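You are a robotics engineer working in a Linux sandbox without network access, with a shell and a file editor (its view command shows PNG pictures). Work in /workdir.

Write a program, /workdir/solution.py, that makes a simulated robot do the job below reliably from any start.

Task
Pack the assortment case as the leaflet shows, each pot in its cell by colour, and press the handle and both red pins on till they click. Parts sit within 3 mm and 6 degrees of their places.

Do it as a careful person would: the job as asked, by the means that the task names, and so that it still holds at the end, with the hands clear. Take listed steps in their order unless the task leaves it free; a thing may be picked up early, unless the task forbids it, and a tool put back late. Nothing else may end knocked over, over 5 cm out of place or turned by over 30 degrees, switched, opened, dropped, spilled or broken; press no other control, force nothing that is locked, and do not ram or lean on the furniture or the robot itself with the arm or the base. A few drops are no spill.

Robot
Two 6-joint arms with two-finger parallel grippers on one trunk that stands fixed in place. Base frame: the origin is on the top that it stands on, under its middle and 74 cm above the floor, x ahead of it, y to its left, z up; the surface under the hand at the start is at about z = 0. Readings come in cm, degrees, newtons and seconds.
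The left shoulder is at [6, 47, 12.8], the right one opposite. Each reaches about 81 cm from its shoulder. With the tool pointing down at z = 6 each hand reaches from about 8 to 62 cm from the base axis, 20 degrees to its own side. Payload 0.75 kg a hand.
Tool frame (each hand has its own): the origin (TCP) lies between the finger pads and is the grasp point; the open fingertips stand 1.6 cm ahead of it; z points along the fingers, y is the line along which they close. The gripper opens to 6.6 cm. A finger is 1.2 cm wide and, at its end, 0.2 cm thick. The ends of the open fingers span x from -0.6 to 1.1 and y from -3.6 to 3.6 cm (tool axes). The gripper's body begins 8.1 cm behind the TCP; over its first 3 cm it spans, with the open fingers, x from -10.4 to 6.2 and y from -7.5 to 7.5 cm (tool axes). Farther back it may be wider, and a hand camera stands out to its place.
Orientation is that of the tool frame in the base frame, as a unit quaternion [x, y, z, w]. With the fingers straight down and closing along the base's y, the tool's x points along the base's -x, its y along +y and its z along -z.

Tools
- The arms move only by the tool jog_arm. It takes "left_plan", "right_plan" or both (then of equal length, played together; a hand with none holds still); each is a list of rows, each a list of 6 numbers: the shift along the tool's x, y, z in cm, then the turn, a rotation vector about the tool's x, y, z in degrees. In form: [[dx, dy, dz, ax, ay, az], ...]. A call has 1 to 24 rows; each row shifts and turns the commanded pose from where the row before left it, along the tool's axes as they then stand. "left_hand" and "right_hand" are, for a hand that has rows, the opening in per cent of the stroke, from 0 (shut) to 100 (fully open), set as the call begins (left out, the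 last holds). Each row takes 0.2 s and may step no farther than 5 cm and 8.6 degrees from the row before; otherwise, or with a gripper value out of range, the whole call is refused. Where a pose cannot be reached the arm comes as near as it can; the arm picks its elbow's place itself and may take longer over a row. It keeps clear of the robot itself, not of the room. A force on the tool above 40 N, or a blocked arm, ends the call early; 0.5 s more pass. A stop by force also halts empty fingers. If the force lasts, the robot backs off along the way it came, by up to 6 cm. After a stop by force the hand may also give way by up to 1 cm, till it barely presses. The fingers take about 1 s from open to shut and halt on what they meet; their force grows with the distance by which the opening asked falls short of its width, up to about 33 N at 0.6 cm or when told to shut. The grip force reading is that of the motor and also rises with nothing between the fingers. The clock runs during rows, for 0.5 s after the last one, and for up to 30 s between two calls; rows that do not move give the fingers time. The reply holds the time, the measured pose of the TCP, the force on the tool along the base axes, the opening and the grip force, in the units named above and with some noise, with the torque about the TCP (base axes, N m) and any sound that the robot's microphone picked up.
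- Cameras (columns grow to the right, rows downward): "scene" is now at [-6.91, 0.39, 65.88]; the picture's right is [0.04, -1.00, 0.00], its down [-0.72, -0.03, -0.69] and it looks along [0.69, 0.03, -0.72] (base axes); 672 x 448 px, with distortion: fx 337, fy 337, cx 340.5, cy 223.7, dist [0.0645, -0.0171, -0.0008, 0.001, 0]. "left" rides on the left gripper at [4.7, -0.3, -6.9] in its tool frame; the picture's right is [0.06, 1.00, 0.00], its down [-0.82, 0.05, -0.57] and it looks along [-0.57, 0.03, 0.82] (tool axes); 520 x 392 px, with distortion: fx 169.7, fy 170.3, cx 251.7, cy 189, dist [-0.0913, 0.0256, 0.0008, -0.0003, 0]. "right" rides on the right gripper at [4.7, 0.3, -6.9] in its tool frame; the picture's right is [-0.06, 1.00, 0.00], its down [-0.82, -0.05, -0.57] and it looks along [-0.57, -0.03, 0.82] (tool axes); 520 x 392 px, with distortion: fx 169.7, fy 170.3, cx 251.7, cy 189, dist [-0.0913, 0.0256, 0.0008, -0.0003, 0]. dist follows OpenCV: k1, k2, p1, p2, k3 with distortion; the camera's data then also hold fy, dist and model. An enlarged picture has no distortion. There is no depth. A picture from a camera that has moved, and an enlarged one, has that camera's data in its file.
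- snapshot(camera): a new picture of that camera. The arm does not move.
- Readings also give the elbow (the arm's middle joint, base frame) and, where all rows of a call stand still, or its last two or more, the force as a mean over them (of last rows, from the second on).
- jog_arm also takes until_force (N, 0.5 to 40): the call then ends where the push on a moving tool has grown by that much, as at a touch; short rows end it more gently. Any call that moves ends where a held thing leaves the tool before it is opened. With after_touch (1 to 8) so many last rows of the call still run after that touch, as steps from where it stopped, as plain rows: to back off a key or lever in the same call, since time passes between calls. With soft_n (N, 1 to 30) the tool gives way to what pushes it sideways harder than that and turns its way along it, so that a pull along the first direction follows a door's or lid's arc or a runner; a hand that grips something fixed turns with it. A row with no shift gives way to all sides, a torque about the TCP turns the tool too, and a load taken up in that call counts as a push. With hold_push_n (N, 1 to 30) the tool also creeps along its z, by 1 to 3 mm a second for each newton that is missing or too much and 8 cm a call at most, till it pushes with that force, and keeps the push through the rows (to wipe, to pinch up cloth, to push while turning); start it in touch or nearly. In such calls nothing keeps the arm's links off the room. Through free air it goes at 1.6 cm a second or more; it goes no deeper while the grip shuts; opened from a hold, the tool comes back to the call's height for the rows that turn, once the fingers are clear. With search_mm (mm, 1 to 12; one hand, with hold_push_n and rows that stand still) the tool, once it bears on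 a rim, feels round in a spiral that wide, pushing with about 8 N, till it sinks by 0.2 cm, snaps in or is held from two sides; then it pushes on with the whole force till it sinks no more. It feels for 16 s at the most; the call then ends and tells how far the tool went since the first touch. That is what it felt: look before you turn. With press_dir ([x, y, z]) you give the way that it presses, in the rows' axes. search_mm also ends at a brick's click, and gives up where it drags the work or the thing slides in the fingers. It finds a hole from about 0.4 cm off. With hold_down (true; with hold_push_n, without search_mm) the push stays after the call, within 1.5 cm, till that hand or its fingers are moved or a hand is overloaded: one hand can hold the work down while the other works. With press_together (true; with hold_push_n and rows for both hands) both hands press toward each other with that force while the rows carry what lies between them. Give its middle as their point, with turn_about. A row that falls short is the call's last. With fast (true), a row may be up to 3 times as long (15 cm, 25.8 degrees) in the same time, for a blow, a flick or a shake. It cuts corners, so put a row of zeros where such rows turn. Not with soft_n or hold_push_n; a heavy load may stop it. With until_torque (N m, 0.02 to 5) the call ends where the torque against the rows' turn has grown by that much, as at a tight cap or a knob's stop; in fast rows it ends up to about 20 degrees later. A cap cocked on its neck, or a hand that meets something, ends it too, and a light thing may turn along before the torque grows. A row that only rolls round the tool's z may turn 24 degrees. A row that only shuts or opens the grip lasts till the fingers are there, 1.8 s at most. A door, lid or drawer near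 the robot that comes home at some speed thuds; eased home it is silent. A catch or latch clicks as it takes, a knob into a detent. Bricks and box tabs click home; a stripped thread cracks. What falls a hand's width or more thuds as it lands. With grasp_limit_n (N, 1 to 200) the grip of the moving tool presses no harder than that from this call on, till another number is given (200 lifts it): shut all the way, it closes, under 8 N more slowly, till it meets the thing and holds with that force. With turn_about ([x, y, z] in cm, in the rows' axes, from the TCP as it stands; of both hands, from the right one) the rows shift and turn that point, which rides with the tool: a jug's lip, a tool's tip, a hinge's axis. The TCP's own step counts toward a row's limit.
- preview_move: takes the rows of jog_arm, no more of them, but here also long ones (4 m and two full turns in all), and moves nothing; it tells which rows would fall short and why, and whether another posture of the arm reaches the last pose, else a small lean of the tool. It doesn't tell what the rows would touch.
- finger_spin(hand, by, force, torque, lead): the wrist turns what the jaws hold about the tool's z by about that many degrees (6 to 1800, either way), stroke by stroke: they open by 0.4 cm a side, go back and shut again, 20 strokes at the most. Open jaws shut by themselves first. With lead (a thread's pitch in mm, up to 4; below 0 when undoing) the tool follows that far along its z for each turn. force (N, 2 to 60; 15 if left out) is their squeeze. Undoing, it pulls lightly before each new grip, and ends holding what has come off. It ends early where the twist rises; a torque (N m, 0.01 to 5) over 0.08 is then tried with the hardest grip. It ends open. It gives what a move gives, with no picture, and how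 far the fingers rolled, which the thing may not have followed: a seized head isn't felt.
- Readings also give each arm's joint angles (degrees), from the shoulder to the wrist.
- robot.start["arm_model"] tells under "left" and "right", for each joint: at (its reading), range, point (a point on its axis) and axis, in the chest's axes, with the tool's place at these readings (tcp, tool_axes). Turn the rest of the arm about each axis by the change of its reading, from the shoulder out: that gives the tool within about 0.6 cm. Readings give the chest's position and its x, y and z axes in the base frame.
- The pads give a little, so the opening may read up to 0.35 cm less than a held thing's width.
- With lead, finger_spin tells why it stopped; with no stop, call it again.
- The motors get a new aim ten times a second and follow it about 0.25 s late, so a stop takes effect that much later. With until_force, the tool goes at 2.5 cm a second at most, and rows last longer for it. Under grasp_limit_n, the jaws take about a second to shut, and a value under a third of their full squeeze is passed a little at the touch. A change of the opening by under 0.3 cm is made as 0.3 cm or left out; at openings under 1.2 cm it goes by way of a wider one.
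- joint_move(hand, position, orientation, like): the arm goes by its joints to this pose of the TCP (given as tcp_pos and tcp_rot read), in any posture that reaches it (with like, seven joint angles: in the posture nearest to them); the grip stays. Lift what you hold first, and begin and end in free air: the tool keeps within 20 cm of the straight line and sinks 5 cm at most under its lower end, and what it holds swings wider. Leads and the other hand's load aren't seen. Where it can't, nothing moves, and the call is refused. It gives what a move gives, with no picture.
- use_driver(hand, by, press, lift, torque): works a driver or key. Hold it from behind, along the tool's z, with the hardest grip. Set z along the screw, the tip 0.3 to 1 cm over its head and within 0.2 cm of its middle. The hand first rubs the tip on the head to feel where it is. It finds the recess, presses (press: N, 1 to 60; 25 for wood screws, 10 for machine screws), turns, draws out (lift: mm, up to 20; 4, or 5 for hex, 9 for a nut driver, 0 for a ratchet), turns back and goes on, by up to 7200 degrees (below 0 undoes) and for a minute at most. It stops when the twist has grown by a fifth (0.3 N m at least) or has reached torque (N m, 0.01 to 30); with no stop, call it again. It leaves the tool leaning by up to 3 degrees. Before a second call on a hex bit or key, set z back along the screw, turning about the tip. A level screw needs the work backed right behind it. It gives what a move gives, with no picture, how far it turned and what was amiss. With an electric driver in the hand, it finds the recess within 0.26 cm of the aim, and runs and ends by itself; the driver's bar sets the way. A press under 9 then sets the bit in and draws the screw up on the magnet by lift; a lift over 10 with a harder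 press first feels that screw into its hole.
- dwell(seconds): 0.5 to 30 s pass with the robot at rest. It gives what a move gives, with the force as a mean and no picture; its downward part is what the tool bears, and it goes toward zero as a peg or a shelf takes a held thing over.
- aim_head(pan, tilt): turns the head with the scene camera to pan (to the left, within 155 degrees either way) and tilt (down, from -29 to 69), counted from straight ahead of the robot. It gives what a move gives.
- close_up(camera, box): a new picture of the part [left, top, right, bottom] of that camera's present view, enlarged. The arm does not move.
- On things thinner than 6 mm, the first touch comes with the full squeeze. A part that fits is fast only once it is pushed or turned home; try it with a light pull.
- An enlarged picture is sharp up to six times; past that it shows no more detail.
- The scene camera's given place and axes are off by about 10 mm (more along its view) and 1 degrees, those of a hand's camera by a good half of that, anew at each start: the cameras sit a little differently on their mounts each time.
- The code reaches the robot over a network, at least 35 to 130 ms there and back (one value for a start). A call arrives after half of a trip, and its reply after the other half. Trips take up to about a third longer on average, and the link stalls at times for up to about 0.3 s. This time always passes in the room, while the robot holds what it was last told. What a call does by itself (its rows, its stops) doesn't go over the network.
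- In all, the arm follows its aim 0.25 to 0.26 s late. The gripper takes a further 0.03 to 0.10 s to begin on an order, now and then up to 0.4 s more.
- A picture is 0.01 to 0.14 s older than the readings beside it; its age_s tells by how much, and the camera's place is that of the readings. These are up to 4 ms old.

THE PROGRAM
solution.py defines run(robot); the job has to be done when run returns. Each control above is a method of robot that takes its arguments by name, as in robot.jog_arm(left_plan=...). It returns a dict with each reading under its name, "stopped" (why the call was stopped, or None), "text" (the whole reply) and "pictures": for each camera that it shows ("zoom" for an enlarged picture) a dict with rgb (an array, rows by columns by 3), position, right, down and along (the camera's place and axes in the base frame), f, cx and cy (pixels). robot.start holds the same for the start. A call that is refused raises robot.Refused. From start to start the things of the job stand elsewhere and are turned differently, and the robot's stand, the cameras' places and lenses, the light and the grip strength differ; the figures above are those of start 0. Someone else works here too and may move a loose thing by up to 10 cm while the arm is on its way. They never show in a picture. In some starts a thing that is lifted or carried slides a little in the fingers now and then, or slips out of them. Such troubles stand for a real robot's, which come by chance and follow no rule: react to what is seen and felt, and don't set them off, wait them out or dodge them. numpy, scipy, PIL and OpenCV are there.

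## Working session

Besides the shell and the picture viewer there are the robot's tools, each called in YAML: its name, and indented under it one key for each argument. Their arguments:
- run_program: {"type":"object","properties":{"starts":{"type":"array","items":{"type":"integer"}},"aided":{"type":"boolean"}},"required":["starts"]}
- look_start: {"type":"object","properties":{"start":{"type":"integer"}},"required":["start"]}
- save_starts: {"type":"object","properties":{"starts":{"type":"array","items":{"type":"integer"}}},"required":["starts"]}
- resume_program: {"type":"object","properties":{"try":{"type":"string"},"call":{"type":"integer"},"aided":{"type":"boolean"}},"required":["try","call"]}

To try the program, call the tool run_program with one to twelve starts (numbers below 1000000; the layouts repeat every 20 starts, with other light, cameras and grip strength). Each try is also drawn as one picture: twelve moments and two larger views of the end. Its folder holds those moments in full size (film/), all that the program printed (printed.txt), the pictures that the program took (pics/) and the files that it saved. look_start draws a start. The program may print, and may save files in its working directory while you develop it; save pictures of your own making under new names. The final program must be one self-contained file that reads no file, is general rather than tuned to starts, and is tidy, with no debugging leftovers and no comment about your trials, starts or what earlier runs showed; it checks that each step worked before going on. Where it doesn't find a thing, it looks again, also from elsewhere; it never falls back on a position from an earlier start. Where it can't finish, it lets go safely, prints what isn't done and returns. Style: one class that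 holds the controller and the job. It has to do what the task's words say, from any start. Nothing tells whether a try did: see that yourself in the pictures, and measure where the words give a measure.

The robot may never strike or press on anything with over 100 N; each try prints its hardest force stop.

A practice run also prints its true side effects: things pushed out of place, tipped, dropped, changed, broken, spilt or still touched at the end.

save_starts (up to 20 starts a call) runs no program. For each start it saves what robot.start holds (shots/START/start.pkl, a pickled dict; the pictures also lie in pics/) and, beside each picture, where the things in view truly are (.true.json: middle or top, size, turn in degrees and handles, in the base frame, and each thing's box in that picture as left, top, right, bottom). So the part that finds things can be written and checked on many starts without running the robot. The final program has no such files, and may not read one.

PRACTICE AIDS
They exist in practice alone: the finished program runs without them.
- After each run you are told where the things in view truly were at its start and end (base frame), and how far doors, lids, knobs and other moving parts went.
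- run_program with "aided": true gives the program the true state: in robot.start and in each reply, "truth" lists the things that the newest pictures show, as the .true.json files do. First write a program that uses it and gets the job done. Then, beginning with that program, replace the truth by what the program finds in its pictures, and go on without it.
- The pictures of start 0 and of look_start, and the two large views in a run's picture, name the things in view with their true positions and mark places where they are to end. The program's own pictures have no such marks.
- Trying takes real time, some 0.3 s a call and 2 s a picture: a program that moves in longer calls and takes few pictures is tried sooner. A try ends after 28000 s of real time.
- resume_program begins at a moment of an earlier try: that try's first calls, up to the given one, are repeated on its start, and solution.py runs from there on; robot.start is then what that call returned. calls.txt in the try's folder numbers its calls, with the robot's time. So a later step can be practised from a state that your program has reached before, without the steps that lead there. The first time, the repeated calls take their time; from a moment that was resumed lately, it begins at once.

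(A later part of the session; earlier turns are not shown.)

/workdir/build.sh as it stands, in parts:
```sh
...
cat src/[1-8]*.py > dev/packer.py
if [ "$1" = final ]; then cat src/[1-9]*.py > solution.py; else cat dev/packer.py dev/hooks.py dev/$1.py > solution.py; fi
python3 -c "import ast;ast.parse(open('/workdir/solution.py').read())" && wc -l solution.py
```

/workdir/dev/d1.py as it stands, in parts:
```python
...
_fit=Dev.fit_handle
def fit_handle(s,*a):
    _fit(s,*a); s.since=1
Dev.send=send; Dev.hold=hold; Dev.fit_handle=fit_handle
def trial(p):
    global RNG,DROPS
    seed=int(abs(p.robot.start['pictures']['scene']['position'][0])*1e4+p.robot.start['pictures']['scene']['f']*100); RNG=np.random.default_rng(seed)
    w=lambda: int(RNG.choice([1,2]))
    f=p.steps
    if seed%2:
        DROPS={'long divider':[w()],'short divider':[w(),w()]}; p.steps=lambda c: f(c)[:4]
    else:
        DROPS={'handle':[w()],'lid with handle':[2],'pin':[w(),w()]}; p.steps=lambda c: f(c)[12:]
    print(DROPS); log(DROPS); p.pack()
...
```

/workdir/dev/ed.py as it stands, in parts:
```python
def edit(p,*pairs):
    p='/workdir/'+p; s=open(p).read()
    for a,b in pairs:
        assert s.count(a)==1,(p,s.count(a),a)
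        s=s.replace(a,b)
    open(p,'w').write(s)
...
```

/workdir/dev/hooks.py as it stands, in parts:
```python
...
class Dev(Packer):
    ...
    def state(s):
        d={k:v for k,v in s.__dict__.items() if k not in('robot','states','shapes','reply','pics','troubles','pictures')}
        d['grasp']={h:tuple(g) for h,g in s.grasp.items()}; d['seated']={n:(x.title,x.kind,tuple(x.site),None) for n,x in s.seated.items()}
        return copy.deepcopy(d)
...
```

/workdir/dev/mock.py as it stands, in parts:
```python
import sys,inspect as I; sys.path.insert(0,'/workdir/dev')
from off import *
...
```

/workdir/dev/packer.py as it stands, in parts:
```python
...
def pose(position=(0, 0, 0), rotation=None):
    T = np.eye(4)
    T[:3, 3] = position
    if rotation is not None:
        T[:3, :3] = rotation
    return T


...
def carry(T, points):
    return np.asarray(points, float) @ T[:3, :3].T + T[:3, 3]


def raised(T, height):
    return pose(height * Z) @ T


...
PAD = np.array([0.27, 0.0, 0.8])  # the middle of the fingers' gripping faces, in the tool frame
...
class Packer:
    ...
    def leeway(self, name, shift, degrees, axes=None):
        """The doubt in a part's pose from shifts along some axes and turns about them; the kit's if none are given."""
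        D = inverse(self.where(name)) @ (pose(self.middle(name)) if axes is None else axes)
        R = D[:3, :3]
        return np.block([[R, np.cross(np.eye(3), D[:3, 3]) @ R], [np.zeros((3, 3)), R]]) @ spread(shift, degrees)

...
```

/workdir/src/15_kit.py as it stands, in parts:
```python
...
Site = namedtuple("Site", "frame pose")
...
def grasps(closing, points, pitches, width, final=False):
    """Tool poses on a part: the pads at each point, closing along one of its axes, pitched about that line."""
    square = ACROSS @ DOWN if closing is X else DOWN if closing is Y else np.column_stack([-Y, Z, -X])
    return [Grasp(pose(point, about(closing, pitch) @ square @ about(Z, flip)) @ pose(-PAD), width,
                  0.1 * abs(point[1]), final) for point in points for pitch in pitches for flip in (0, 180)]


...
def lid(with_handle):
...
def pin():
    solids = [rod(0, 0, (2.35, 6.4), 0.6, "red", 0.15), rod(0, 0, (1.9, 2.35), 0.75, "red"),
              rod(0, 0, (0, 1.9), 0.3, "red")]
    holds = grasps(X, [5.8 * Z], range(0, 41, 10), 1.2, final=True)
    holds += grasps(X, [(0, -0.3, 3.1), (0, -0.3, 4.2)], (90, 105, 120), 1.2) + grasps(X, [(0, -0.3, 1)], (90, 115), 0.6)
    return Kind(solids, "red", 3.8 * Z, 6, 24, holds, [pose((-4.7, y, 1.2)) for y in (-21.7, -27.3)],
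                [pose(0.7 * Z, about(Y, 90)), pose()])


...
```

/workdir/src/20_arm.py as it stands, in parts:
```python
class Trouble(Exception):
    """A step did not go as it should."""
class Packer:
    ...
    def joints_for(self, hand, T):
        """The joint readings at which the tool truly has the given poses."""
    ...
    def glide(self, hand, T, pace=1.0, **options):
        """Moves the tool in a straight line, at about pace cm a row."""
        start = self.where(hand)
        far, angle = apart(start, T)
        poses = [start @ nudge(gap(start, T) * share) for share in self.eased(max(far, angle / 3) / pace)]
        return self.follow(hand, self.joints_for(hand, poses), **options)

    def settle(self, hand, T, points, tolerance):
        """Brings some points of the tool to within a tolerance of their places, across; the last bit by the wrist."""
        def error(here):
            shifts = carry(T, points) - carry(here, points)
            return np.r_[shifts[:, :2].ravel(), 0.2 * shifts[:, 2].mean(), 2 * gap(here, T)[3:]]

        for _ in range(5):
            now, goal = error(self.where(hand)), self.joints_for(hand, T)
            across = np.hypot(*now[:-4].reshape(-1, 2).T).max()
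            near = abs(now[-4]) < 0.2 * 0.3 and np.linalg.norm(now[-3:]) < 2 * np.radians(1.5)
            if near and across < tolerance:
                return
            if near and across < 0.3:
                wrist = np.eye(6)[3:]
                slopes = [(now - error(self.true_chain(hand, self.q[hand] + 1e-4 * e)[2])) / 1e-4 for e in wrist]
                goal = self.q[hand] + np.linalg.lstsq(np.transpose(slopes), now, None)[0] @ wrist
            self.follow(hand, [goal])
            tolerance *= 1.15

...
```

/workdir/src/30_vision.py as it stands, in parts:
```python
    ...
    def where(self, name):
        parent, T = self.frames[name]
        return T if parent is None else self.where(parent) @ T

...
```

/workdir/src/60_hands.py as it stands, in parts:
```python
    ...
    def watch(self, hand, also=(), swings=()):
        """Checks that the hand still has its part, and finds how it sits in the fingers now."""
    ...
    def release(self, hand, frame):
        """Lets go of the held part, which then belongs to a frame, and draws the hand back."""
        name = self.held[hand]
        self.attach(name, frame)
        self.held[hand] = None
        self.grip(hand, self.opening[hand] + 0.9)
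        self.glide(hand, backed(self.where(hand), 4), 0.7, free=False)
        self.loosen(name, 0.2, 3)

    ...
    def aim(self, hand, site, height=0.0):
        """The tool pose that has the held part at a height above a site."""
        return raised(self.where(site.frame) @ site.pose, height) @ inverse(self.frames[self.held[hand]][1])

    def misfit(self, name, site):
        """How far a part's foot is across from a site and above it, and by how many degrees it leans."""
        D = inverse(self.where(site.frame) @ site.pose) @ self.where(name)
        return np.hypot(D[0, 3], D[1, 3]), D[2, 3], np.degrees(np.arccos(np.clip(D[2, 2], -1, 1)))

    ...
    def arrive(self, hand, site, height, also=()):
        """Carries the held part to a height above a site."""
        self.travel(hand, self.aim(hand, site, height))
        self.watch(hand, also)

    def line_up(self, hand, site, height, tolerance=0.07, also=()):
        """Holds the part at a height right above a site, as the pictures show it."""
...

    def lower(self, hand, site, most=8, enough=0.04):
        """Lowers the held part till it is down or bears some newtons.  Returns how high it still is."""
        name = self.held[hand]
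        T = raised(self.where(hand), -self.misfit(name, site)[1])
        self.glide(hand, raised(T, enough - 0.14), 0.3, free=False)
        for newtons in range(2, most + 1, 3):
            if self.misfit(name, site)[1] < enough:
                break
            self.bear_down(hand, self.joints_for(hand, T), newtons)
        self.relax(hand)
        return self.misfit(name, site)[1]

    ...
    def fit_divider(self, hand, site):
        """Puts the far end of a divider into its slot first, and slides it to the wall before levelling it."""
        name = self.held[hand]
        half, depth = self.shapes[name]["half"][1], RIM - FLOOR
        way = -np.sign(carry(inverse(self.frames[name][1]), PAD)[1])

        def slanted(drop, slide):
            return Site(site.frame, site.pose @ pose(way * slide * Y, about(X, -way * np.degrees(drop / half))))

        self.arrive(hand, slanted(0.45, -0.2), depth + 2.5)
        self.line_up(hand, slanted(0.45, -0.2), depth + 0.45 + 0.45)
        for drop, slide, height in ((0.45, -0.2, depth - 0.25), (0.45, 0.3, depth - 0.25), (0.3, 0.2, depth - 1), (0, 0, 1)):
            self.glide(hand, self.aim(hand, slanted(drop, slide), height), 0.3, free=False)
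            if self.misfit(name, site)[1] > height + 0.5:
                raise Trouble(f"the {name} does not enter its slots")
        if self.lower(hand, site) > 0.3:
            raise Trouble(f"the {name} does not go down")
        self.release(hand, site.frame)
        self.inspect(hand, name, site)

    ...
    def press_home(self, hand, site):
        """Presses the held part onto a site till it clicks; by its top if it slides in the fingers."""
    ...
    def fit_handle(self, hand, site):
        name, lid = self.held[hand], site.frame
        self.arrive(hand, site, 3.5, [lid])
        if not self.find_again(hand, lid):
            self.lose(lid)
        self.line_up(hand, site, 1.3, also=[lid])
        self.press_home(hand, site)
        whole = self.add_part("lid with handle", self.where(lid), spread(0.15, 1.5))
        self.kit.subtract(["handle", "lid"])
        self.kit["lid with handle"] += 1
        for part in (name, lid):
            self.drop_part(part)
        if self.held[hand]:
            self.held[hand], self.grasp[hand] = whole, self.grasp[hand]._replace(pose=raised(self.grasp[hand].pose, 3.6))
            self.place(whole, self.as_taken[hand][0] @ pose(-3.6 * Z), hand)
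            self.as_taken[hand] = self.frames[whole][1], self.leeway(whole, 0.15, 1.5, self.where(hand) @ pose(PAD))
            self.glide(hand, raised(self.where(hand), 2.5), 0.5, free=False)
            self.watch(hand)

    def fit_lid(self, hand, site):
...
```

```bash
cd /workdir/dev && cat > /tmp/e.py <<'EOF'
import sys; sys.path.insert(0,'/workdir/dev')
from ed import *
edit('src/60_hands.py',
("""            self.as_taken[hand] = self.frames[whole][1], self.leeway(whole, 0.15, 1.5, self.where(hand) @ pose(PAD))
            self.glide(hand, raised(self.where(hand), 2.5), 0.5, free=False)
            self.watch(hand)
""","""            self.as_taken[hand] = self.frames[whole][1], self.leeway(whole, 0.15, 1.5, self.where(hand) @ pose(PAD))
"""),
("""        name = self.held[hand]
        self.arrive(hand, site, 4.2)
""","""        name = self.held[hand]
        if self.where(name)[2, 3] < 2:
            self.glide(hand, raised(self.where(hand), 2.5), 0.5, free=False)
            self.watch(hand)
        self.arrive(hand, site, 4.2)
"""),
("""        name = self.held[hand]
        self.arrive(hand, site, 5)
        self.line_up(hand, site, 1.9 + 0.4)
        self.press_home(hand, site)
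""","""        \"\"\"Comes down a little outside the hole, so that the pin's collar clears the edge of the lid.\"\"\"
        name, outside = self.held[hand], Site(site.frame, pose(0.6 * np.sign(site.pose[1, 3]) * Y) @ site.pose)
        self.arrive(hand, outside, 5)
        self.line_up(hand, outside, 2.3, 0.2)
        self.line_up(hand, site, 2.3)
        self.sink(hand, site, 1)
        self.press_home(hand, site)
"""),
("""    def lower(self, hand, site, most=8, enough=0.04):
""","""    def sink(self, hand, site, height):
        \"\"\"Lowers the held part to a height above a site, on a way where nothing should hold it up.\"\"\"
        name = self.held[hand]
        self.glide(hand, self.aim(hand, site, height), 0.3, free=False)
        if self.misfit(name, site)[1] > height + 0.5:
            raise Trouble(f"the {name} does not go in")

    def lower(self, hand, site, most=8, enough=0.04):
"""),
("""            self.glide(hand, self.aim(hand, slanted(drop, slide), height), 0.3, free=False)
            if self.misfit(name, site)[1] > height + 0.5:
                raise Trouble(f"the {name} does not enter its slots")
""","""            self.sink(hand, slanted(drop, slide), height)
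"""))
edit('src/20_arm.py',
("""        for _ in range(5):
            now, goal = error(self.where(hand)), self.joints_for(hand, T)
""","""        lag, distances = self.lag[hand].copy(), []
        for _ in range(5):
            distances.append(np.linalg.norm((carry(T, points) - carry(self.where(hand), points)).mean(0)))
            if len(distances) > 2 and distances[-1] > max(0.55, 0.7 * distances[-2]):
                self.lag[hand] = lag
                raise Trouble(f"something holds up the {hand} hand")
            now, goal = error(self.where(hand)), self.joints_for(hand, T)
"""))
edit('src/15_kit.py',("grasps(X, [(0, -0.3, 1)], (90, 115), 0.6)","grasps(X, [(0, -0.3, 0.6)], (90, 115), 0.6)"))
edit('dev/hooks.py',("'troubles','pictures')","'troubles','pictures','steps')"))
edit('dev/d1.py',
("seed=int(abs(p.robot.start['pictures']['scene']['position'][0])*1e4+p.robot.start['pictures']['scene']['f']*100)","seed=int(p.robot.start['pictures']['scene']['rgb'].astype(np.int64).sum())"),
("if seed%2:","if seed%3:"),
("    _fit(s,*a); s.since=1","    _fit(s,*a); s.since=0"),
("'lid with handle':[2]","'lid with handle':[w()]"))
EOF
python3 /tmp/e.py && cd /workdir && ./build.sh d1 && python3 -W ignore dev/mock.py 1 | tail; cat src/30_vision.py
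```

```text
2115 solution.py
   show [-10.49   6.36  19.34] [-0.22 -0.66 -0.71] [-53.76   2.29 106.77 -46.66  52.09  -7.87]
   show [-3.11  2.78 18.57] [-0.33 -0.29 -0.9 ] [-52.31  28.03  68.27 -26.23  82.93  30.87]
   show [-8.12  3.42 18.94] [-0.38 -0.19 -0.91] [-57.69  25.63  70.78 -24.97  86.9   21.55]
   blue pot 1 2.4 right pick 30 put 30 cpu 0.3
   red pot 2 4.3 right pick 1 meet 33 57 cpu 1.6
   red pot 2 4.3 right pick - meet 41 54 cpu 1.0
   handle 1 6.0 left pick 2 meet 37 53 cpu 0.4
   handle 1 5.7 left pick - meet 43 48 cpu 0.2
   pin 1 3.9 right pick 30 put 30 cpu 0.2
   rows 2317 pics 186 t 9

    # ------------------------------------------------------------------ the world model

    def place(self, name, T, parent=None, solids=None):
        """Puts a named frame at a pose in its parent, and gives it a shape if solids are named."""
        self.frames[name] = (parent, T)
        if solids is not None:
            self.shapes[name] = self.prepare(solids)

    def where(self, name):
        parent, T = self.frames[name]
        return T if parent is None else self.where(parent) @ T

    def rides_on(self, name, frame):
        return name is not None and (name == frame or self.rides_on(self.frames[name][0], frame))

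    @staticmethod
    def prepare(solids):
        """Works out the faces of blocks and rods and a dense set of points along their edges."""
        solids = sorted(solids, key=lambda solid: solid[0])
        planes, rods, edges, hull = [], [], [], []

        def add(points, along, first, second, length):
            n = len(points)
            stretch = len(edges) * 32 + (np.arange(n) * np.ceil(length / 4) // n)
            if material != "blind" and length < 100:
                parts = [np.broadcast_to(v, (n, 3)) for v in (points, along, first, second)]
                edges.append(np.column_stack(parts + [np.full(n, rounding), np.full(n, index),
                                                      stretch, np.full(n, length / n)]))

        for index, (kind, size, material, rounding) in enumerate(solids):
            if kind == "block":
                cube, faces = size.reshape(2, 2, 2, 3), {}
                for axis, side in itertools.product(range(3), range(2)):
                    a, b, c, d = np.take(cube, side, axis).reshape(4, 3)
                    normal, middle = unit(np.cross(d - a, c - b)), (a + b + c + d) / 4
                    normal = normal * np.sign(normal @ (middle - size.mean(0)))
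                    faces[axis, side] = np.r_[normal, normal @ middle]
                planes.append(list(faces.values()))
                for (i, j), s, t in itertools.product(((0, 1), (0, 2), (1, 2)), range(2), range(2)):
                    a, b = np.take(np.take(cube, t, j), s, i)
                    length = np.linalg.norm(b - a)
                    n = int(min(length, 100) / 0.08) + 1
                    points = a + np.outer((np.arange(n) + 0.5) / n, b - a)
                    add(points, unit(b - a), faces[i, s][:3], faces[j, t][:3], length)
                hull += list(size)
            else:
                x, y, low, high, radius = size
                rods.append(np.r_[size, material == "blind"])
                n = int(radius * 20) + 4
                for (z, side), quarter in itertools.product(((low, -1), (high, 1)), range(4)):
                    angle = (quarter + np.arange(n) / n) * np.pi / 2
                    out = np.column_stack([np.cos(angle), np.sin(angle), 0 * angle])
                    add([x, y, z] + radius * out, np.cross(Z, out), side * Z, out, radius * np.pi / 2)
                hull += list(box((x - radius, x + radius), (y - radius, y + radius), (low, high), "")[1])
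        middle, half = (np.max(hull, 0) + np.min(hull, 0)) / 2, np.ptp(hull, axis=0) / 2
        return {"solids": solids, "planes": np.array(planes, np.float32).reshape(-1, 6, 4),
                "rods": np.array(rods).reshape(-1, 6), "edges": np.vstack(edges + [np.zeros((0, 16))]),
                "materials": np.array([MATERIALS.index(solid[2]) for solid in solids]),
                "middle": middle, "half": half, "radius": np.linalg.norm(hull - middle, axis=1).max()}

    @staticmethod
    def pierce(shape, eye, rays):
        """Where rays enter each solid of a shape: distances (inf for a miss) and face normals."""
        rays = np.where(np.abs(rays) < 1e-9, 1e-9, rays)
        planes, rods = shape["planes"], shape["rods"]
        slope = planes[:, :, :3] @ rays.T.astype(np.float32)
        slope[slope == 0] = 1e-9
        cross = (planes[:, :, 3] - planes[:, :, :3] @ eye.astype(np.float32))[:, :, None] / slope
        entries = np.where(slope < 0, cross, -np.inf)
        enter, leave = entries.max(1), np.where(slope > 0, cross, np.inf).min(1)
        normals = np.take_along_axis(planes[:, :, :3], entries.argmax(1)[:, :, None], 1)
        offset = eye[:2] - rods[:, :2]
        a, b = (rays[:, :2] ** 2).sum(1), offset @ rays[:, :2].T
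        room = b * b - a * ((offset ** 2).sum(1) - rods[:, 4] ** 2)[:, None]
        root = np.sqrt(np.maximum(room, 0))
        caps = (rods[:, 2:4, None] - eye[2]) / rays[:, 2]
        wall = (-b - root) / a
        radial = (offset[:, None] + wall[:, :, None] * rays[:, :2]) / rods[:, 4, None, None]
        radial = np.concatenate([radial, 0 * wall[:, :, None]], 2)
        facing = np.where((wall > caps.min(1))[:, :, None], radial, -np.sign(rays[:, 2:]) * Z)
        enter = np.vstack([enter, np.maximum(wall, caps.min(1))])
        leave = np.vstack([leave, np.minimum((-b + root) / a, caps.max(1))])
        return np.where((enter < leave) & (enter > 0), enter, np.inf), np.vstack([normals, facing])

    def render(self, picture, pixels):
        """Casts rays through pixels: the solid each meets, its material and colour, the way to any glass and to it."""
        C, n = self.where(picture["frame"]), len(pixels)
        rays = self.rays(picture, pixels)
        depth, tint = np.full(n, np.inf), np.full(n, np.inf)
        solid, material, up = np.full(n, -1), np.full(n, BLIND), np.zeros(n)
        for number, (name, shape) in enumerate(self.shapes.items()):
            T = self.where(name)
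            toward = carry(T, shape["middle"]) - C[:3, 3]
            near = np.flatnonzero(toward @ toward - np.maximum(rays @ toward, 0) ** 2 < shape["radius"] ** 2)
            if not len(near):
                continue
            reach, normals = self.pierce(shape, carry(inverse(T), C[:3, 3]), rays[near] @ T[:3, :3])
            clear = shape["materials"] == GLASS
            tint[near] = np.minimum(tint[near], reach[clear].min(0, initial=np.inf))
            reach[clear] = np.inf
            first, column = reach.argmin(0), np.arange(len(near))
            closer = reach[first, column] < depth[near]
            hit, first, column = near[closer], first[closer], column[closer]
            depth[hit], solid[hit] = reach[first, column], number * 1000 + first
            material[hit], up[hit] = shape["materials"][first], normals[first, column] @ T[2, :3]
        colour = PALETTE[material] * (0.6 + 0.4 * np.maximum(up, 0))[:, None]
        tinted = tint < depth
        colour[tinted] = 0.65 * colour[tinted] + 0.35 * PALETTE[GLASS]
        return solid, material, colour, tint, depth

    # ------------------------------------------------------------------ fitting the model to pictures

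    def project(self, picture, points):
        p = carry(inverse(self.where(picture["frame"])), points)
        return p[..., :2] / np.maximum(p[..., 2:], 1e-3) * picture["f"] + picture["centre"]

    def rays(self, picture, pixels):
        flat = (np.atleast_2d(pixels) - picture["centre"]) / picture["f"]
        return unit(np.column_stack([flat, np.ones(len(flat))])) @ self.where(picture["frame"])[:3, :3].T

    def outline(self, name, eye):
        """Edge points of a shape that face the eye: place, direction, rounding, solid, stretch and spacing."""
        shape, T = self.shapes[name], self.where(name)
        eye, E = carry(inverse(T), eye), shape["edges"]
        view = unit(E[:, :3] - eye)
        first, second = (E[:, 6:9] * view).sum(1) < 0, (E[:, 9:12] * view).sum(1) < 0
        corner, rim = E[:, 6:9] + E[:, 9:12], unit(np.cross(E[:, 3:6], view))
        out = np.where((first & second)[:, None], unit(corner), rim * np.sign((rim * corner).sum(1))[:, None])
        rows = [np.column_stack([E[:, :3] + E[:, 12:13] * (out - corner), E[:, 3:6], E[:, 12:]])[first | second]]
        for k, (x, y, low, high, radius, blind) in enumerate(shape["rods"]):
            distance, n = np.hypot(eye[0] - x, eye[1] - y), int((high - low) / 0.08)
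            for side in (-1, 1) if distance > radius and n and not blind else ():
                angle = np.arctan2(eye[1] - y, eye[0] - x) + side * np.arccos(radius / distance)
                row = [x + radius * np.cos(angle), y + radius * np.sin(angle), low, 0, 0, 1, 0,
                       len(shape["planes"]) + k, -4 * k - 2 + side, 0.08]
                rows.append(row + np.outer(np.arange(n) + 0.5, np.eye(10)[2] * (high - low) / n))
        rows = np.vstack(rows)
        return carry(T, rows[:, :3]), rows[:, 3:6] @ T[:3, :3].T, rows[:, 6], rows[:, 7].astype(int), rows[:, 8], rows[:, 9]

    def probes(self, picture, names):
        """The model's edge points that the picture should show, with the colour step across each."""
        C, size = self.where(picture["frame"]), np.array(picture["rgb"].shape[1::-1])
        found = [np.zeros((0, 11))]
        for name in names:
            number = list(self.shapes).index(name)
            points, along, rounding, solid, stretch, spacing = self.outline(name, C[:3, 3])
            pixels, depth = self.project(picture, points), (points - C[:3, 3]) @ C[:3, 2]
            run = (self.project(picture, points + 0.01 * along) - pixels) * 100
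            _, which, counts = np.unique(stretch, return_inverse=True, return_counts=True)
            covered = np.linalg.norm(run, axis=1) * spacing
            pitch = np.clip(covered * counts[which] / 7, 2 if name in self.parts else 4, 7)
            keep = np.arange(len(points)) * 0.618034 % 1 < covered / pitch
            keep &= ((pixels > 4) & (pixels < size - 5)).all(1) & (depth > 2)
            material = self.shapes[name]["materials"][solid]
            aside = 1.2 + 0.5 * rounding * picture["f"] / np.maximum(depth, 2)
            found.append(np.column_stack([points, pixels, unit(run) @ [[0, 1], [-1, 0]], number * 1000 + solid,
                                          number * 1e6 + stretch, material, aside])[keep])
        F = np.vstack(found)
        pixels, normals, own = F[:, 3:5], F[:, 5:7], F[:, 7].astype(int)
        solid, material, colour, tint, depth = (v.reshape(2, len(F), *v.shape[1:]) for v in self.render(
            picture, np.vstack([pixels - F[:, 10:] * normals, pixels + F[:, 10:] * normals])))
        tinted = tint < depth
        steps, vivid, jar = self.colour_steps(material, colour), np.isin(F[:, 9], VIVID), F[:, 9] == JAR
        steps[:, jar] = np.outer(np.isin(material[0], DARK) * 1.0 - np.isin(material[1], DARK), (0.18, 0, 0))[jar]
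        seen = np.where(F[:, 9] == GLASS, tinted[0] != tinted[1], (solid == own).any(0))
        seen &= (material != BLIND).all(0) & (np.linalg.norm(steps, axis=2) > 0.1).any(0)
        seen &= ~vivid | (material[0] != material[1]) & (material != BLACK).all(0)
        firm = ~jar & ~tinted.all(0) & ((material[0] != material[1]) | tinted.any(0))
        return {"points": F[seen, :3], "pixels": pixels[seen], "normals": normals[seen], "steps": steps[:, seen],
                "solid": own[seen], "stretch": F[seen, 8], "firm": firm[seen], "play": 0.028 + 0.014 * vivid[seen]}

    @staticmethod
    def colour_steps(material, colour):
        """Two guesses at the step across edges: as drawn, and just the part that holds in any light."""
        tones = tone(PALETTE[material])
        plain, grey = tones[1] - tones[0], np.linalg.norm(tones[..., 1:], axis=2) < 0.15
        sure = np.column_stack([grey.all(0)] + 2 * [grey.any(0) & np.isin(material, VIVID).any(0)])
        return np.array([tone(colour[1]) - tone(colour[0]), plain * sure])

    @staticmethod
    def edge_hits(picture, probes, reach):
        """The best few picture edges across each probe: their offsets in pixels and their worth."""
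        normals, expected = probes["normals"], probes["steps"]
        half = int(reach.max()) + 4
        line = probes["pixels"][:, None] + np.arange(-half, half + 1)[:, None] * normals[:, None]
        along = (normals @ [[0, 1], [-1, 0]])[:, None]
        profile = sum(cv2.remap(picture["rgb"], (line + k * along).astype(np.float32), None, cv2.INTER_LINEAR,
                                borderMode=cv2.BORDER_REPLICATE) for k in (-1.5, 0, 1.5)) / 3
        profile = cv2.GaussianBlur(profile, (5, 1), 0.8)
        sharp = np.linalg.norm(profile[:, 3:-1] - profile[:, 1:-3], axis=2)
        step = tone(profile[:, 5:-1]) - tone(profile[:, 1:-5])
        agree = np.maximum((step * unit(expected)[:, :, None]).sum(3), 0)
        enough = np.clip(0.5 * np.linalg.norm(expected, axis=2, keepdims=True), 0.05, 0.28)
        worth = (agree / (np.linalg.norm(step, axis=2) + 1e-6) * np.minimum(agree / enough, 1)).max(0) ** 2
        before, peak, after = sharp[:, :-2], sharp[:, 1:-1], sharp[:, 2:]
        offsets = np.arange(3 - half, half - 2) + np.clip(
            (after - before) / np.maximum(2 * (2 * peak - before - after), 1e-6), -0.5, 0.5)
        worth *= (peak >= before) & (peak > after) & (np.abs(offsets) < reach[:, None])
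        best = np.argsort(-worth, 1)[:, :4]
        return np.take_along_axis(offsets, best, 1), np.take_along_axis(worth, best, 1)

    def sensitivity(self, picture, probes, free):
        """How far each probe moves across its edge, in pixels, per twist of each free frame."""
        C, points, normals = self.where(picture["frame"]), probes["points"], probes["normals"]
        p = carry(inverse(C), points)
        slope = np.column_stack([normals, -(normals * p[:, :2]).sum(1) / p[:, 2]]) * picture["f"] / p[:, 2:]
        slope, columns = slope @ C[:3, :3].T, []
        for frame in free:
            T = self.where(frame)
            moves = np.array([self.rides_on(name, frame) for name in self.shapes], float)
            sign = moves[probes["solid"] // 1000] - self.rides_on(picture["frame"], frame)
            local = slope @ T[:3, :3] * sign[:, None]
            columns += [local, np.cross(carry(inverse(T), points), local)]
        return np.hstack(columns), picture["f"] / p[:, 2]

    def fit(self, pictures, names, free):
        """Moves the free frames till the edges of the named shapes lie on those in the pictures.

        free maps each frame to a square root of its pose's covariance.  Returns these roots as they
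        are afterwards, and for each shape how many of its edge points matched, out of how many, and a score.
        """
        starts = {frame: self.frames[frame][1] for frame in free}
        root = block_diag(*free.values())
        state, identity = np.zeros(root.shape[1]), np.eye(root.shape[1])
        information, result = identity, {name: np.zeros(3) for name in names}
        tries = int(np.clip(80 * np.linalg.norm(root), 24, 90))
        for looseness, count in ((1.0, tries), (0.15, 4), (0.0, 1)):
            rows = []
            for picture in pictures:
                probes = self.probes(picture, [name for name in names if name != picture.get("skip")])
                if len(probes["solid"]):
                    J, scale = self.sensitivity(picture, probes, free)
                    A, blur = J @ root, np.hypot(0.8, probes["play"] * scale)
                    reach = np.minimum(3 * looseness * np.linalg.norm(A, axis=1), 70) + 2 + 2 * blur
                    _, stretch, counts = np.unique(probes["stretch"], return_inverse=True, return_counts=True)
                    share = 1 / (1 + counts[stretch] * (0.15 + (0.02 * scale) ** 2))
                    rows.append((A, *self.edge_hits(picture, probes, reach), share, blur,
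                                 probes["solid"] // 1000, probes["firm"]))
            if not rows:
                break
            A, offsets, worth, share, blur, owner, firm = (np.concatenate(column) for column in zip(*rows))
            sway = np.linalg.norm(A, axis=1) * looseness
            guesses = self.random.normal(size=(count, len(state))) * looseness
            guesses[0] = 0
            for heat in (0.5, 0.35, 0.25, 0.17, 0.11, 0.07, 0.04, 0.02, 0, 0):
                width = np.hypot(blur, heat * sway)
                miss = offsets - (guesses @ A.T)[:, :, None]
                belief = worth * np.exp(-0.5 * (miss / width[:, None]) ** 2)
                total = belief.sum(2) + 1e-9
                weight = total / (total + 0.15) * share * (blur / width) ** 2 / 0.4
                matrices = identity + (A.T * weight[:, None]) @ A
                pull = (weight * (belief * miss).sum(2) / total) @ A - state - guesses
                guesses = guesses + np.linalg.solve(matrices, pull[:, :, None])[:, :, 0]
            scores = (np.log1p(total / 0.15) - 0.7) * np.sqrt(share)
            best = np.argmax(scores.sum(1) - 0.5 * ((state + guesses) ** 2).sum(1))
            state, information = state + guesses[best], matrices[best]
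            for frame, twist in zip(free, (root @ state).reshape(-1, 6)):
                self.frames[frame] = (self.frames[frame][0], starts[frame] @ nudge(twist))
            for name in names:
                own = owner == list(self.shapes).index(name)
                result[name] = np.array([(total[best, own & firm] > 0.2).sum(), (own & firm).sum(), scores[best, own].sum()])
        after = root @ np.linalg.cholesky(np.linalg.inv(information))
        roots = {frame: np.linalg.qr(after[6 * k:6 * k + 6].T, "r").T for k, frame in enumerate(free)}
        return roots, result
```

run_program:
  starts: [140,141,143,145,148,150]
  aided: true

```text
start 140: the program ran to its end; ended at 636 s after 389 calls; force stops 0; side effects: none; picture: runs/018_start140/film.png
truly, at the start (base frame, cm): long divider middle [47.0, 28.5, 2.3], turned -90.0 degrees; short divider middle [37.0, 31.5, 2.3], turned 0.0 degrees; short divider middle [37.0, 27.5, 2.3], turned 0.0 degrees; short divider middle [37.0, 23.5, 2.3], turned 0.0 degrees; blue-lidded pot middle [39.0, -21.5, 3.6], turned -90.0 degrees; yellow-lidded pot middle [32.6, -15.3, 3.6], turned -90.0 degrees; green-lidded pot middle [45.4, -21.5, 3.6], turned -90.0 degrees; red-lidded pot middle [32.6, -27.7, 3.6], turned -90.0 degrees; red-lidded pot middle [52.8, -35.6, 1.6], turned -156.0 degrees; blue-lidded pot middle [39.0, -27.7, 3.6], turned -90.0 degrees; yellow-lidded pot middle [32.6, -21.5, 3.6], turned -90.0 degrees; green-lidded pot middle [39.0, -15.3, 3.6], turned -90.0 degrees; clear case lid middle [44.0, 3.0, 3.2], turned -90.0 degrees; black case handle middle [27.0, 27.5, 2.7], turned -90.0 degrees; red locking pin middle [26.5, -18.7, 4.4], turned -90.0 degrees;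 red locking pin middle [26.5, -24.3, 4.4], turned -90.0 degrees
truly, at the end (base frame, cm): long divider middle [46.8, 28.7, 2.3], turned -90.0 degrees; short divider middle [36.8, 31.6, 2.3], turned 0.0 degrees; short divider middle [36.8, 27.6, 2.3], turned 0.0 degrees; short divider middle [36.8, 23.7, 2.3], turned 0.0 degrees; blue-lidded pot middle [38.9, -21.4, 3.6], turned -90.0 degrees; yellow-lidded pot middle [32.5, -15.2, 3.6], turned -90.0 degrees; green-lidded pot middle [45.3, -21.3, 3.6], turned -90.0 degrees; red-lidded pot middle [32.5, -27.6, 3.6], turned -90.0 degrees; red-lidded pot middle [52.8, -35.6, 1.6], turned -156.0 degrees; blue-lidded pot middle [38.9, -27.6, 3.6], turned -90.0 degrees; yellow-lidded pot middle [32.5, -21.4, 3.6], turned -90.0 degrees; green-lidded pot middle [38.9, -15.2, 3.6], turned -90.0 degrees; clear case lid middle [31.1, 3.0, 5.6], turned -90.0 degrees; black case handle middle [31.1, 3.0, 8.8], turned 89.0 degrees; red locking pin middle [31.1, 14.5, 5.3], turned -38.0 degrees; red locking pin middle [31.1, -8.3, 5.3], turned -45.0 degrees
{'handle': [2], 'lid with handle': [1], 'pin': [2, 1]}
77 the handle 1 has slipped out
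141 the lid with handle 1 has slipped out
218 the pin 1 has slipped out
247 the pin 1 has slipped out
The case is packed, closed and pinned.

start 141: the program ran to its end; ended at 685 s after 394 calls; force stops 0; side effects: none; picture: runs/018_start141/film.png
truly, at the start (base frame, cm): long divider middle [47.0, 28.5, 2.3], turned -90.0 degrees; short divider middle [37.0, 31.5, 2.3], turned 0.0 degrees; short divider middle [37.0, 27.5, 2.3], turned 0.0 degrees; short divider middle [37.0, 23.5, 2.3], turned 0.0 degrees; blue-lidded pot middle [39.0, -21.5, 3.6], turned -90.0 degrees; yellow-lidded pot middle [32.6, -15.3, 3.6], turned -90.0 degrees; green-lidded pot middle [45.4, -21.5, 3.6], turned -90.0 degrees; red-lidded pot middle [32.6, -27.7, 3.6], turned -90.0 degrees; red-lidded pot middle [54.0, -31.7, 1.6], turned 79.0 degrees; blue-lidded pot middle [39.0, -27.7, 3.6], turned -90.0 degrees; yellow-lidded pot middle [32.6, -21.5, 3.6], turned -90.0 degrees; green-lidded pot middle [39.0, -15.3, 3.6], turned -90.0 degrees; clear case lid middle [44.0, 3.0, 3.2], turned -90.0 degrees; black case handle middle [26.5, 35.5, 1.7], turned 142.0 degrees; red locking pin middle [26.5, -18.7, 4.4], turned -90.0 degrees; red locking pin middle [26.5, -24.3, 4.4], turned -90.0 degrees
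truly, at the end (base frame, cm): long divider middle [47.0, 28.5, 2.3], turned -90.0 degrees; short divider middle [37.0, 31.5, 2.3], turned 0.0 degrees; short divider middle [37.0, 27.5, 2.3], turned 0.0 degrees; short divider middle [37.0, 23.5, 2.3], turned 0.0 degrees; blue-lidded pot middle [39.0, -21.5, 3.6], turned -90.0 degrees; yellow-lidded pot middle [32.6, -15.3, 3.6], turned -90.0 degrees; green-lidded pot middle [45.4, -21.5, 3.6], turned -90.0 degrees; red-lidded pot middle [32.6, -27.7, 3.6], turned -90.0 degrees; red-lidded pot middle [54.0, -31.7, 1.6], turned 79.0 degrees; blue-lidded pot middle [39.0, -27.7, 3.6], turned -90.0 degrees; yellow-lidded pot middle [32.6, -21.5, 3.6], turned -90.0 degrees; green-lidded pot middle [39.0, -15.3, 3.6], turned -90.0 degrees; clear case lid middle [31.1, 3.0, 5.6], turned -90.0 degrees; black case handle middle [31.1, 3.0, 8.8], turned 90.0 degrees; red locking pin middle [31.2, 14.4, 5.3], turned -4.0 degrees; red locking pin middle [31.1, -8.4, 5.3], turned -26.0 degrees
{'handle': [1], 'lid with handle': [1], 'pin': [1, 1]}
77 the handle 1 has slipped out
170 the lid with handle 1 has slipped out
257 the pin 1 has slipped out
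282 the pin 1 has slipped out
The case is packed, closed and pinned.

start 143: the program ran to its end; ended at 480 s after 304 calls; force stops 0; side effects: none; picture: runs/018_start143/film.png
truly, at the start (base frame, cm): long divider middle [47.0, 28.5, 2.3], turned -90.0 degrees; short divider middle [37.0, 31.5, 2.3], turned 0.0 degrees; short divider middle [37.0, 27.5, 2.3], turned 0.0 degrees; short divider middle [37.0, 23.5, 2.3], turned 0.0 degrees; blue-lidded pot middle [39.0, -21.5, 3.6], turned -90.0 degrees; yellow-lidded pot middle [32.6, -15.3, 3.6], turned -90.0 degrees; green-lidded pot middle [45.4, -21.5, 3.6], turned -90.0 degrees; red-lidded pot middle [29.1, -32.8, 3.4], turned 160.0 degrees; red-lidded pot middle [44.9, -32.4, 3.4], turned 98.0 degrees; blue-lidded pot middle [38.4, -32.9, 3.4], turned 92.0 degrees; yellow-lidded pot middle [32.6, -21.5, 3.6], turned -90.0 degrees; green-lidded pot middle [39.0, -15.3, 3.6], turned -90.0 degrees; clear case lid middle [44.0, 3.0, 3.2], turned -90.0 degrees; black case handle middle [22.3, 21.7, 1.4], turned 127.0 degrees; red locking pin middle [26.5, -18.7, 4.4], turned -90.0 degrees; red locking pin middle [26.5, -24.3, 4.4], turned -90.0 degrees
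truly, at the end (base frame, cm): long divider middle [31.1, 3.0, 2.5], turned 90.0 degrees; short divider middle [31.1, 7.9, 2.5], turned 0.0 degrees; short divider middle [31.1, 3.0, 2.5], turned 0.0 degrees; short divider middle [31.1, -1.9, 2.5], turned 0.0 degrees; blue-lidded pot middle [39.0, -21.5, 3.6], turned -90.0 degrees; yellow-lidded pot middle [32.6, -15.3, 3.6], turned -90.0 degrees; green-lidded pot middle [45.4, -21.5, 3.6], turned -90.0 degrees; red-lidded pot middle [29.1, -32.8, 3.4], turned 160.0 degrees; red-lidded pot middle [44.9, -32.4, 3.4], turned 98.0 degrees; blue-lidded pot middle [38.4, -32.9, 3.4], turned 92.0 degrees; yellow-lidded pot middle [32.6, -21.5, 3.6], turned -90.0 degrees; green-lidded pot middle [39.0, -15.3, 3.6], turned -90.0 degrees; clear case lid middle [44.0, 3.0, 3.2], turned -90.0 degrees; black case handle middle [22.3, 21.7, 1.4], turned 127.0 degrees; red locking pin middle [26.5, -18.7, 4.4], turned -90.0 degrees; red locking pin middle [26.5, -24.3, 4.4], turned -90.0 degrees
{'long divider': [2], 'short divider': [1, 1]}
72 the long divider 1 has slipped out
150 the short divider 1 has slipped out
174 the short divider 1 has slipped out
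The case is packed, closed and pinned.

start 145: the program ran to its end; ended at 548 s after 347 calls; force stops 0; side effects: none; picture: runs/018_start145/film.png
truly, at the start (base frame, cm): long divider middle [47.0, 28.5, 2.3], turned -90.0 degrees; short divider middle [37.0, 31.5, 2.3], turned 0.0 degrees; short divider middle [37.0, 27.5, 2.3], turned 0.0 degrees; short divider middle [37.0, 23.5, 2.3], turned 0.0 degrees; blue-lidded pot middle [39.0, -21.5, 3.6], turned -90.0 degrees; yellow-lidded pot middle [32.6, -15.3, 3.6], turned -90.0 degrees; green-lidded pot middle [49.3, -24.4, 3.4], turned -22.0 degrees; red-lidded pot middle [32.6, -27.7, 3.6], turned -90.0 degrees; red-lidded pot middle [45.8, -31.8, 3.4], turned -90.0 degrees; blue-lidded pot middle [39.0, -27.7, 3.6], turned -90.0 degrees; yellow-lidded pot middle [32.6, -21.5, 3.6], turned -90.0 degrees; green-lidded pot middle [39.0, -15.3, 3.6], turned -90.0 degrees; clear case lid middle [44.0, 3.0, 3.2], turned -90.0 degrees; black case handle middle [23.5, 22.7, 1.5], turned -90.0 degrees; red locking pin middle [26.5, -18.7, 4.4], turned -90.0 degrees; red locking pin middle [26.5, -24.3, 4.4], turned -90.0 degrees
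truly, at the end (base frame, cm): long divider middle [31.1, 3.0, 2.5], turned -90.0 degrees; short divider middle [31.2, 7.9, 2.5], turned 0.0 degrees; short divider middle [31.2, 3.0, 2.5], turned 0.0 degrees; short divider middle [31.1, -1.9, 2.5], turned 0.0 degrees; blue-lidded pot middle [39.0, -21.5, 3.6], turned -90.0 degrees; yellow-lidded pot middle [32.6, -15.3, 3.6], turned -90.0 degrees; green-lidded pot middle [49.3, -24.4, 3.4], turned -22.0 degrees; red-lidded pot middle [32.6, -27.7, 3.6], turned -90.0 degrees; red-lidded pot middle [45.8, -31.8, 3.4], turned -90.0 degrees; blue-lidded pot middle [39.0, -27.7, 3.6], turned -90.0 degrees; yellow-lidded pot middle [32.6, -21.5, 3.6], turned -90.0 degrees; green-lidded pot middle [39.0, -15.3, 3.6], turned -90.0 degrees; clear case lid middle [44.0, 3.0, 3.2], turned -90.0 degrees; black case handle middle [23.5, 22.7, 1.5], turned -90.0 degrees; red locking pin middle [26.5, -18.7, 4.4], turned -90.0 degrees; red locking pin middle [26.5, -24.3, 4.4], turned -90.0 degrees
{'long divider': [2], 'short divider': [1, 1]}
77 the long divider 1 has slipped out
176 the short divider 1 has slipped out
201 the short divider 1 has slipped out
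The case is packed, closed and pinned.

start 148: the program ran to its end; ended at 471 s after 261 calls; force stops 0; side effects: none; picture: runs/018_start148/film.png
truly, at the start (base frame, cm): long divider middle [47.0, 33.5, 2.3], turned -90.0 degrees; short divider middle [37.0, 36.5, 2.3], turned 0.0 degrees; short divider middle [37.0, 32.5, 2.3], turned 0.0 degrees; short divider middle [37.0, 28.5, 2.3], turned 0.0 degrees; blue-lidded pot middle [39.0, -16.5, 3.6], turned -90.0 degrees; yellow-lidded pot middle [32.6, -10.3, 3.6], turned -90.0 degrees; green-lidded pot middle [45.4, -16.5, 3.6], turned -90.0 degrees; red-lidded pot middle [32.6, -22.7, 3.6], turned -90.0 degrees; red-lidded pot middle [41.0, -31.5, 1.6], turned -178.0 degrees; blue-lidded pot middle [39.0, -22.7, 3.6], turned -90.0 degrees; yellow-lidded pot middle [32.6, -16.5, 3.6], turned -90.0 degrees; green-lidded pot middle [39.0, -10.3, 3.6], turned -90.0 degrees; clear case lid middle [45.4, 7.0, 3.2], turned 88.0 degrees; black case handle middle [27.2, 35.1, 1.7], turned 71.0 degrees; red locking pin middle [26.5, -13.7, 4.4], turned -90.0 degrees; red locking pin middle [26.5, -19.3, 4.4], turned -90.0 degrees
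truly, at the end (base frame, cm): long divider middle [31.1, 8.0, 2.5], turned 90.0 degrees; short divider middle [37.0, 36.5, 2.3], turned 0.0 degrees; short divider middle [38.0, 25.1, 2.1], turned -1.0 degrees; short divider middle [37.2, 24.2, 2.1], turned -1.0 degrees; blue-lidded pot middle [39.0, -16.5, 3.6], turned -90.0 degrees; yellow-lidded pot middle [32.6, -10.3, 3.6], turned -90.0 degrees; green-lidded pot middle [45.4, -16.5, 3.6], turned -90.0 degrees; red-lidded pot middle [32.6, -22.7, 3.6], turned -90.0 degrees; red-lidded pot middle [41.0, -31.5, 1.6], turned -178.0 degrees; blue-lidded pot middle [39.0, -22.7, 3.6], turned -90.0 degrees; yellow-lidded pot middle [32.6, -16.5, 3.6], turned -90.0 degrees; green-lidded pot middle [39.0, -10.3, 3.6], turned -90.0 degrees; clear case lid middle [45.4, 7.0, 3.2], turned 88.0 degrees; black case handle middle [27.2, 35.1, 1.7], turned 71.0 degrees; red locking pin middle [26.5, -13.7, 4.4], turned -90.0 degrees; red locking pin middle [26.5, -19.3, 4.4], turned -90.0 degrees
{'long divider': [1], 'short divider': [2, 2]}
70 the long divider 1 has slipped out
142 the short divider 1 has slipped out
173 the fingers missed the short divider 1
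195 the short divider 1 is not where it should be
213 no grasp serves for the short divider 1
237 the short divider 2 has slipped out
253 no grasp serves for the short divider 1
256 no grasp serves for the short divider 1
257 no grasp serves for the short divider 1
258 no grasp serves for the short divider 1
259 no grasp serves for the short divider 1
260 no grasp serves for the short divider 1
Stopping: no grasp serves for the short divider 1.  Not done: short divider 1, short divider 2, short divider 3.

start 150: the program ran to its end; ended at 1346 s after 770 calls; force stops 0; side effects: none; picture: runs/018_start150/film.png
truly, at the start (base frame, cm): long divider middle [47.0, 28.5, 2.3], turned -90.0 degrees; short divider middle [37.0, 31.5, 2.3], turned 0.0 degrees; short divider middle [37.0, 27.5, 2.3], turned 0.0 degrees; short divider middle [37.0, 23.5, 2.3], turned 0.0 degrees; blue-lidded pot middle [39.0, -21.5, 3.6], turned -90.0 degrees; yellow-lidded pot middle [32.6, -15.3, 3.6], turned -90.0 degrees; green-lidded pot middle [45.4, -21.5, 3.6], turned -90.0 degrees; red-lidded pot middle [28.8, -30.0, 3.4], turned -43.0 degrees; red-lidded pot middle [43.7, -36.4, 1.6], turned -158.0 degrees; blue-lidded pot middle [38.5, -31.9, 3.4], turned 30.0 degrees; yellow-lidded pot middle [32.6, -21.5, 3.6], turned -90.0 degrees; green-lidded pot middle [39.0, -15.3, 3.6], turned -90.0 degrees; clear case lid middle [44.0, 3.0, 3.2], turned -90.0 degrees; black case handle middle [23.4, 21.9, 1.6], turned -88.0 degrees; red locking pin middle [26.5, -18.7, 4.4], turned -90.0 degrees; red locking pin middle [26.5, -24.3, 4.4], turned -90.0 degrees
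truly, at the end (base frame, cm): long divider middle [47.0, 28.5, 2.3], turned -90.0 degrees; short divider middle [37.0, 31.5, 2.3], turned 0.0 degrees; short divider middle [37.0, 27.5, 2.3], turned 0.0 degrees; short divider middle [37.0, 23.5, 2.3], turned 0.0 degrees; blue-lidded pot middle [39.0, -21.5, 3.6], turned -90.0 degrees; yellow-lidded pot middle [32.6, -15.3, 3.6], turned -90.0 degrees; green-lidded pot middle [45.4, -21.5, 3.6], turned -90.0 degrees; red-lidded pot middle [28.8, -30.0, 3.4], turned -43.0 degrees; red-lidded pot middle [43.7, -36.4, 1.6], turned -158.0 degrees; blue-lidded pot middle [38.5, -31.9, 3.4], turned 30.0 degrees; yellow-lidded pot middle [32.6, -21.5, 3.6], turned -90.0 degrees; green-lidded pot middle [39.0, -15.3, 3.6], turned -90.0 degrees; clear case lid middle [31.2, 3.0, 5.6], turned -90.0 degrees; black case handle middle [31.2, 3.0, 8.8], turned 90.0 degrees; red locking pin middle [10.4, 36.1, 0.7], turned -96.0 degrees; red locking pin middle [31.3, 14.4, 5.3], turned -31.0 degrees
{'handle': [1], 'lid with handle': [2], 'pin': [1, 2]}
80 the handle 1 has slipped out
174 the lid with handle 1 has slipped out
249 the pin 1 has slipped out
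279 the pin 1 has slipped out
440 the fingers missed the pin 1
462 the pin 1 is not where it should be
512 no pin can be found
558 no pin can be found
592 the fingers missed the pin 1
618 the fingers missed the pin 1
642 the fingers missed the pin 1
669 the fingers missed the pin 1
690 the pin 1 is not where it should be
740 no pin can be found
770 the fingers missed the pin 1
```

```bash
cd /workdir && grep -n "DROP\|TROUBLE\|ROUTE\|two views\|new \|lay_down\|grip\|=====" runs/018_start148/log.txt | sed -n 18,90p | cut -c1-220
```

```text
51:===== the long divider call 77 t 162.6
53:ROUTE long divider 1 0.61 left [0.   0.   1.95] [ 0.  0. -1.] final cpu 0.2
54:81 grip left 1.9 -> 1.91 0.1
63:89 grip left 0 -> 0.2 32.7
68:ROUTE long divider 1 0.04 left [-0.    0.03  1.77] [-0.02  0.   -1.  ] final cpu 0.0
85:111 grip left 1.1 -> 1.1 0.2
87:113 grip left 6.6 -> 6.61 0.0
92:===== short divider 1 call 118 t 233.0
95:     new lid 1 est-true [-0.04 -0.02 -0.01] true [14.2 -1.   3.2] yaw 88.0/88.0 tilt 0/0.5
96:ROUTE short divider 1 0.85 left [0.   2.   1.95] [ 0.  0. -1.] final cpu 0.2
97:125 grip left 1.9 -> 1.94 0.1
106:133 grip left 0 -> 0.14 33.0
111:ROUTE short divider 1 0.35 left [-0.02 -1.91  1.8 ] [-0.01  0.02 -1.  ] final cpu 0.0
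112:138 #### DROP short divider 1 at [ 8.14 16.16  7.63]
113:139 grip left 1.34 -> 1.33 0.0
114:140 grip left 0 -> 0.0 23.4
115:141 grip left 0 -> 0.0 22.7
116:142 !!!! TROUBLE the short divider 1 has slipped out
119:===== short divider 1 call 148 t 281.2
122:154 grip left 6.6 -> 6.61 0.0
125:158 two views: short divider est-true [  9.2  -12.78   4.09] true [ 6.  16.2  2.1] yaw -1.0/-76.8 tilt 0/14.4 cpu 5.0
128:162 two views: short divider est-true [ 11.17 -11.95   3.88] true [ 6.  16.2  2.1] yaw -1.0/96.8 tilt 0/36.0 cpu 5.7
129:ROUTE short divider 1 9.60 left [ 0.62 -3.05  1.2 ] [-1.  0.  0.] meet cpu 0.4
131:163 grip left 4.0 -> 4.0 0.0
140:172 grip left 0 -> 0.0 25.4
141:173 grip left 4.0 -> 4.0 0.0
142:173 !!!! TROUBLE the fingers missed the short divider 1
145:===== short divider 1 call 180 t 335.6
146:181 grip left 6.6 -> 6.61 0.0
149:186 two views: short divider est-true [ 11.48 -10.77   4.44] true [ 6.  16.2  2.1] yaw -1.0/-108.4 tilt 0/133.9 cpu 5.7
150:ROUTE short divider 1 9.02 right [0.   3.35 0.7 ] [ 0. -1.  0.] meet cpu 0.4
153:190 grip right 1.9 -> 1.85 0.0
158:195 !!!! TROUBLE the short divider 1 is not where it should be
160:===== short divider 1 call 199 t 378.8
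165:209 two views: short divider est-true [13.94  0.25 -0.76] true [ 6.  16.2  2.1] yaw -1.0/93.1 tilt 0/51.1 cpu 5.3
168:213 two views: short divider est-true [13.88  4.17 -0.73] true [ 6.  16.2  2.1] yaw -1.0/91.0 tilt 0/48.8 cpu 6.9
169:NO ROUTE short divider 1
170:213 !!!! TROUBLE no grasp serves for the short divider 1
173:===== short divider 1 call 219 t 415.7
174:ROUTE short divider 2 0.83 left [0.   2.   1.95] [ 0.  0. -1.] final cpu 0.2
175:220 grip left 1.9 -> 1.87 0.0
184:228 grip left 0 -> 0.14 33.0
189:ROUTE short divider 2 0.35 left [-0.03 -2.01  1.86] [-0.01 -0.   -1.  ] final cpu 0.0
190:233 #### DROP short divider 2 at [ 9.   17.    7.98]
191:234 grip left 1.34 -> 1.33 0.0
192:235 grip left 0 -> 0.0 22.9
193:236 grip left 0 -> 0.0 23.3
194:237 !!!! TROUBLE the short divider 2 has slipped out
197:===== short divider 1 call 243 t 448.5
200:249 grip left 6.6 -> 6.55 0.0
203:253 two views: short divider est-true [12.8   1.65  0.56] true [ 5.8 28.5  2.3] yaw 0.0/113.2 tilt 0/44.9 cpu 5.2
204:NO ROUTE short divider 1
205:253 !!!! TROUBLE no grasp serves for the short divider 1
207:===== short divider 1 call 256 t 469.4
208:NO ROUTE short divider 1
209:256 !!!! TROUBLE no grasp serves for the short divider 1
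210:===== short divider 1 call 257 t 469.4
211:NO ROUTE short divider 1
212:257 !!!! TROUBLE no grasp serves for the short divider 1
213:===== short divider 1 call 258 t 469.4
214:NO ROUTE short divider 1
215:258 !!!! TROUBLE no grasp serves for the short divider 1
216:===== short divider 1 call 259 t 469.4
217:NO ROUTE short divider 1
218:259 !!!! TROUBLE no grasp serves for the short divider 1
219:===== short divider 1 call 260 t 469.4
220:NO ROUTE short divider 1
221:260 !!!! TROUBLE no grasp serves for the short divider 1
222:===== short divider 1 call 261 t 469.4
223:NO ROUTE short divider 1
```

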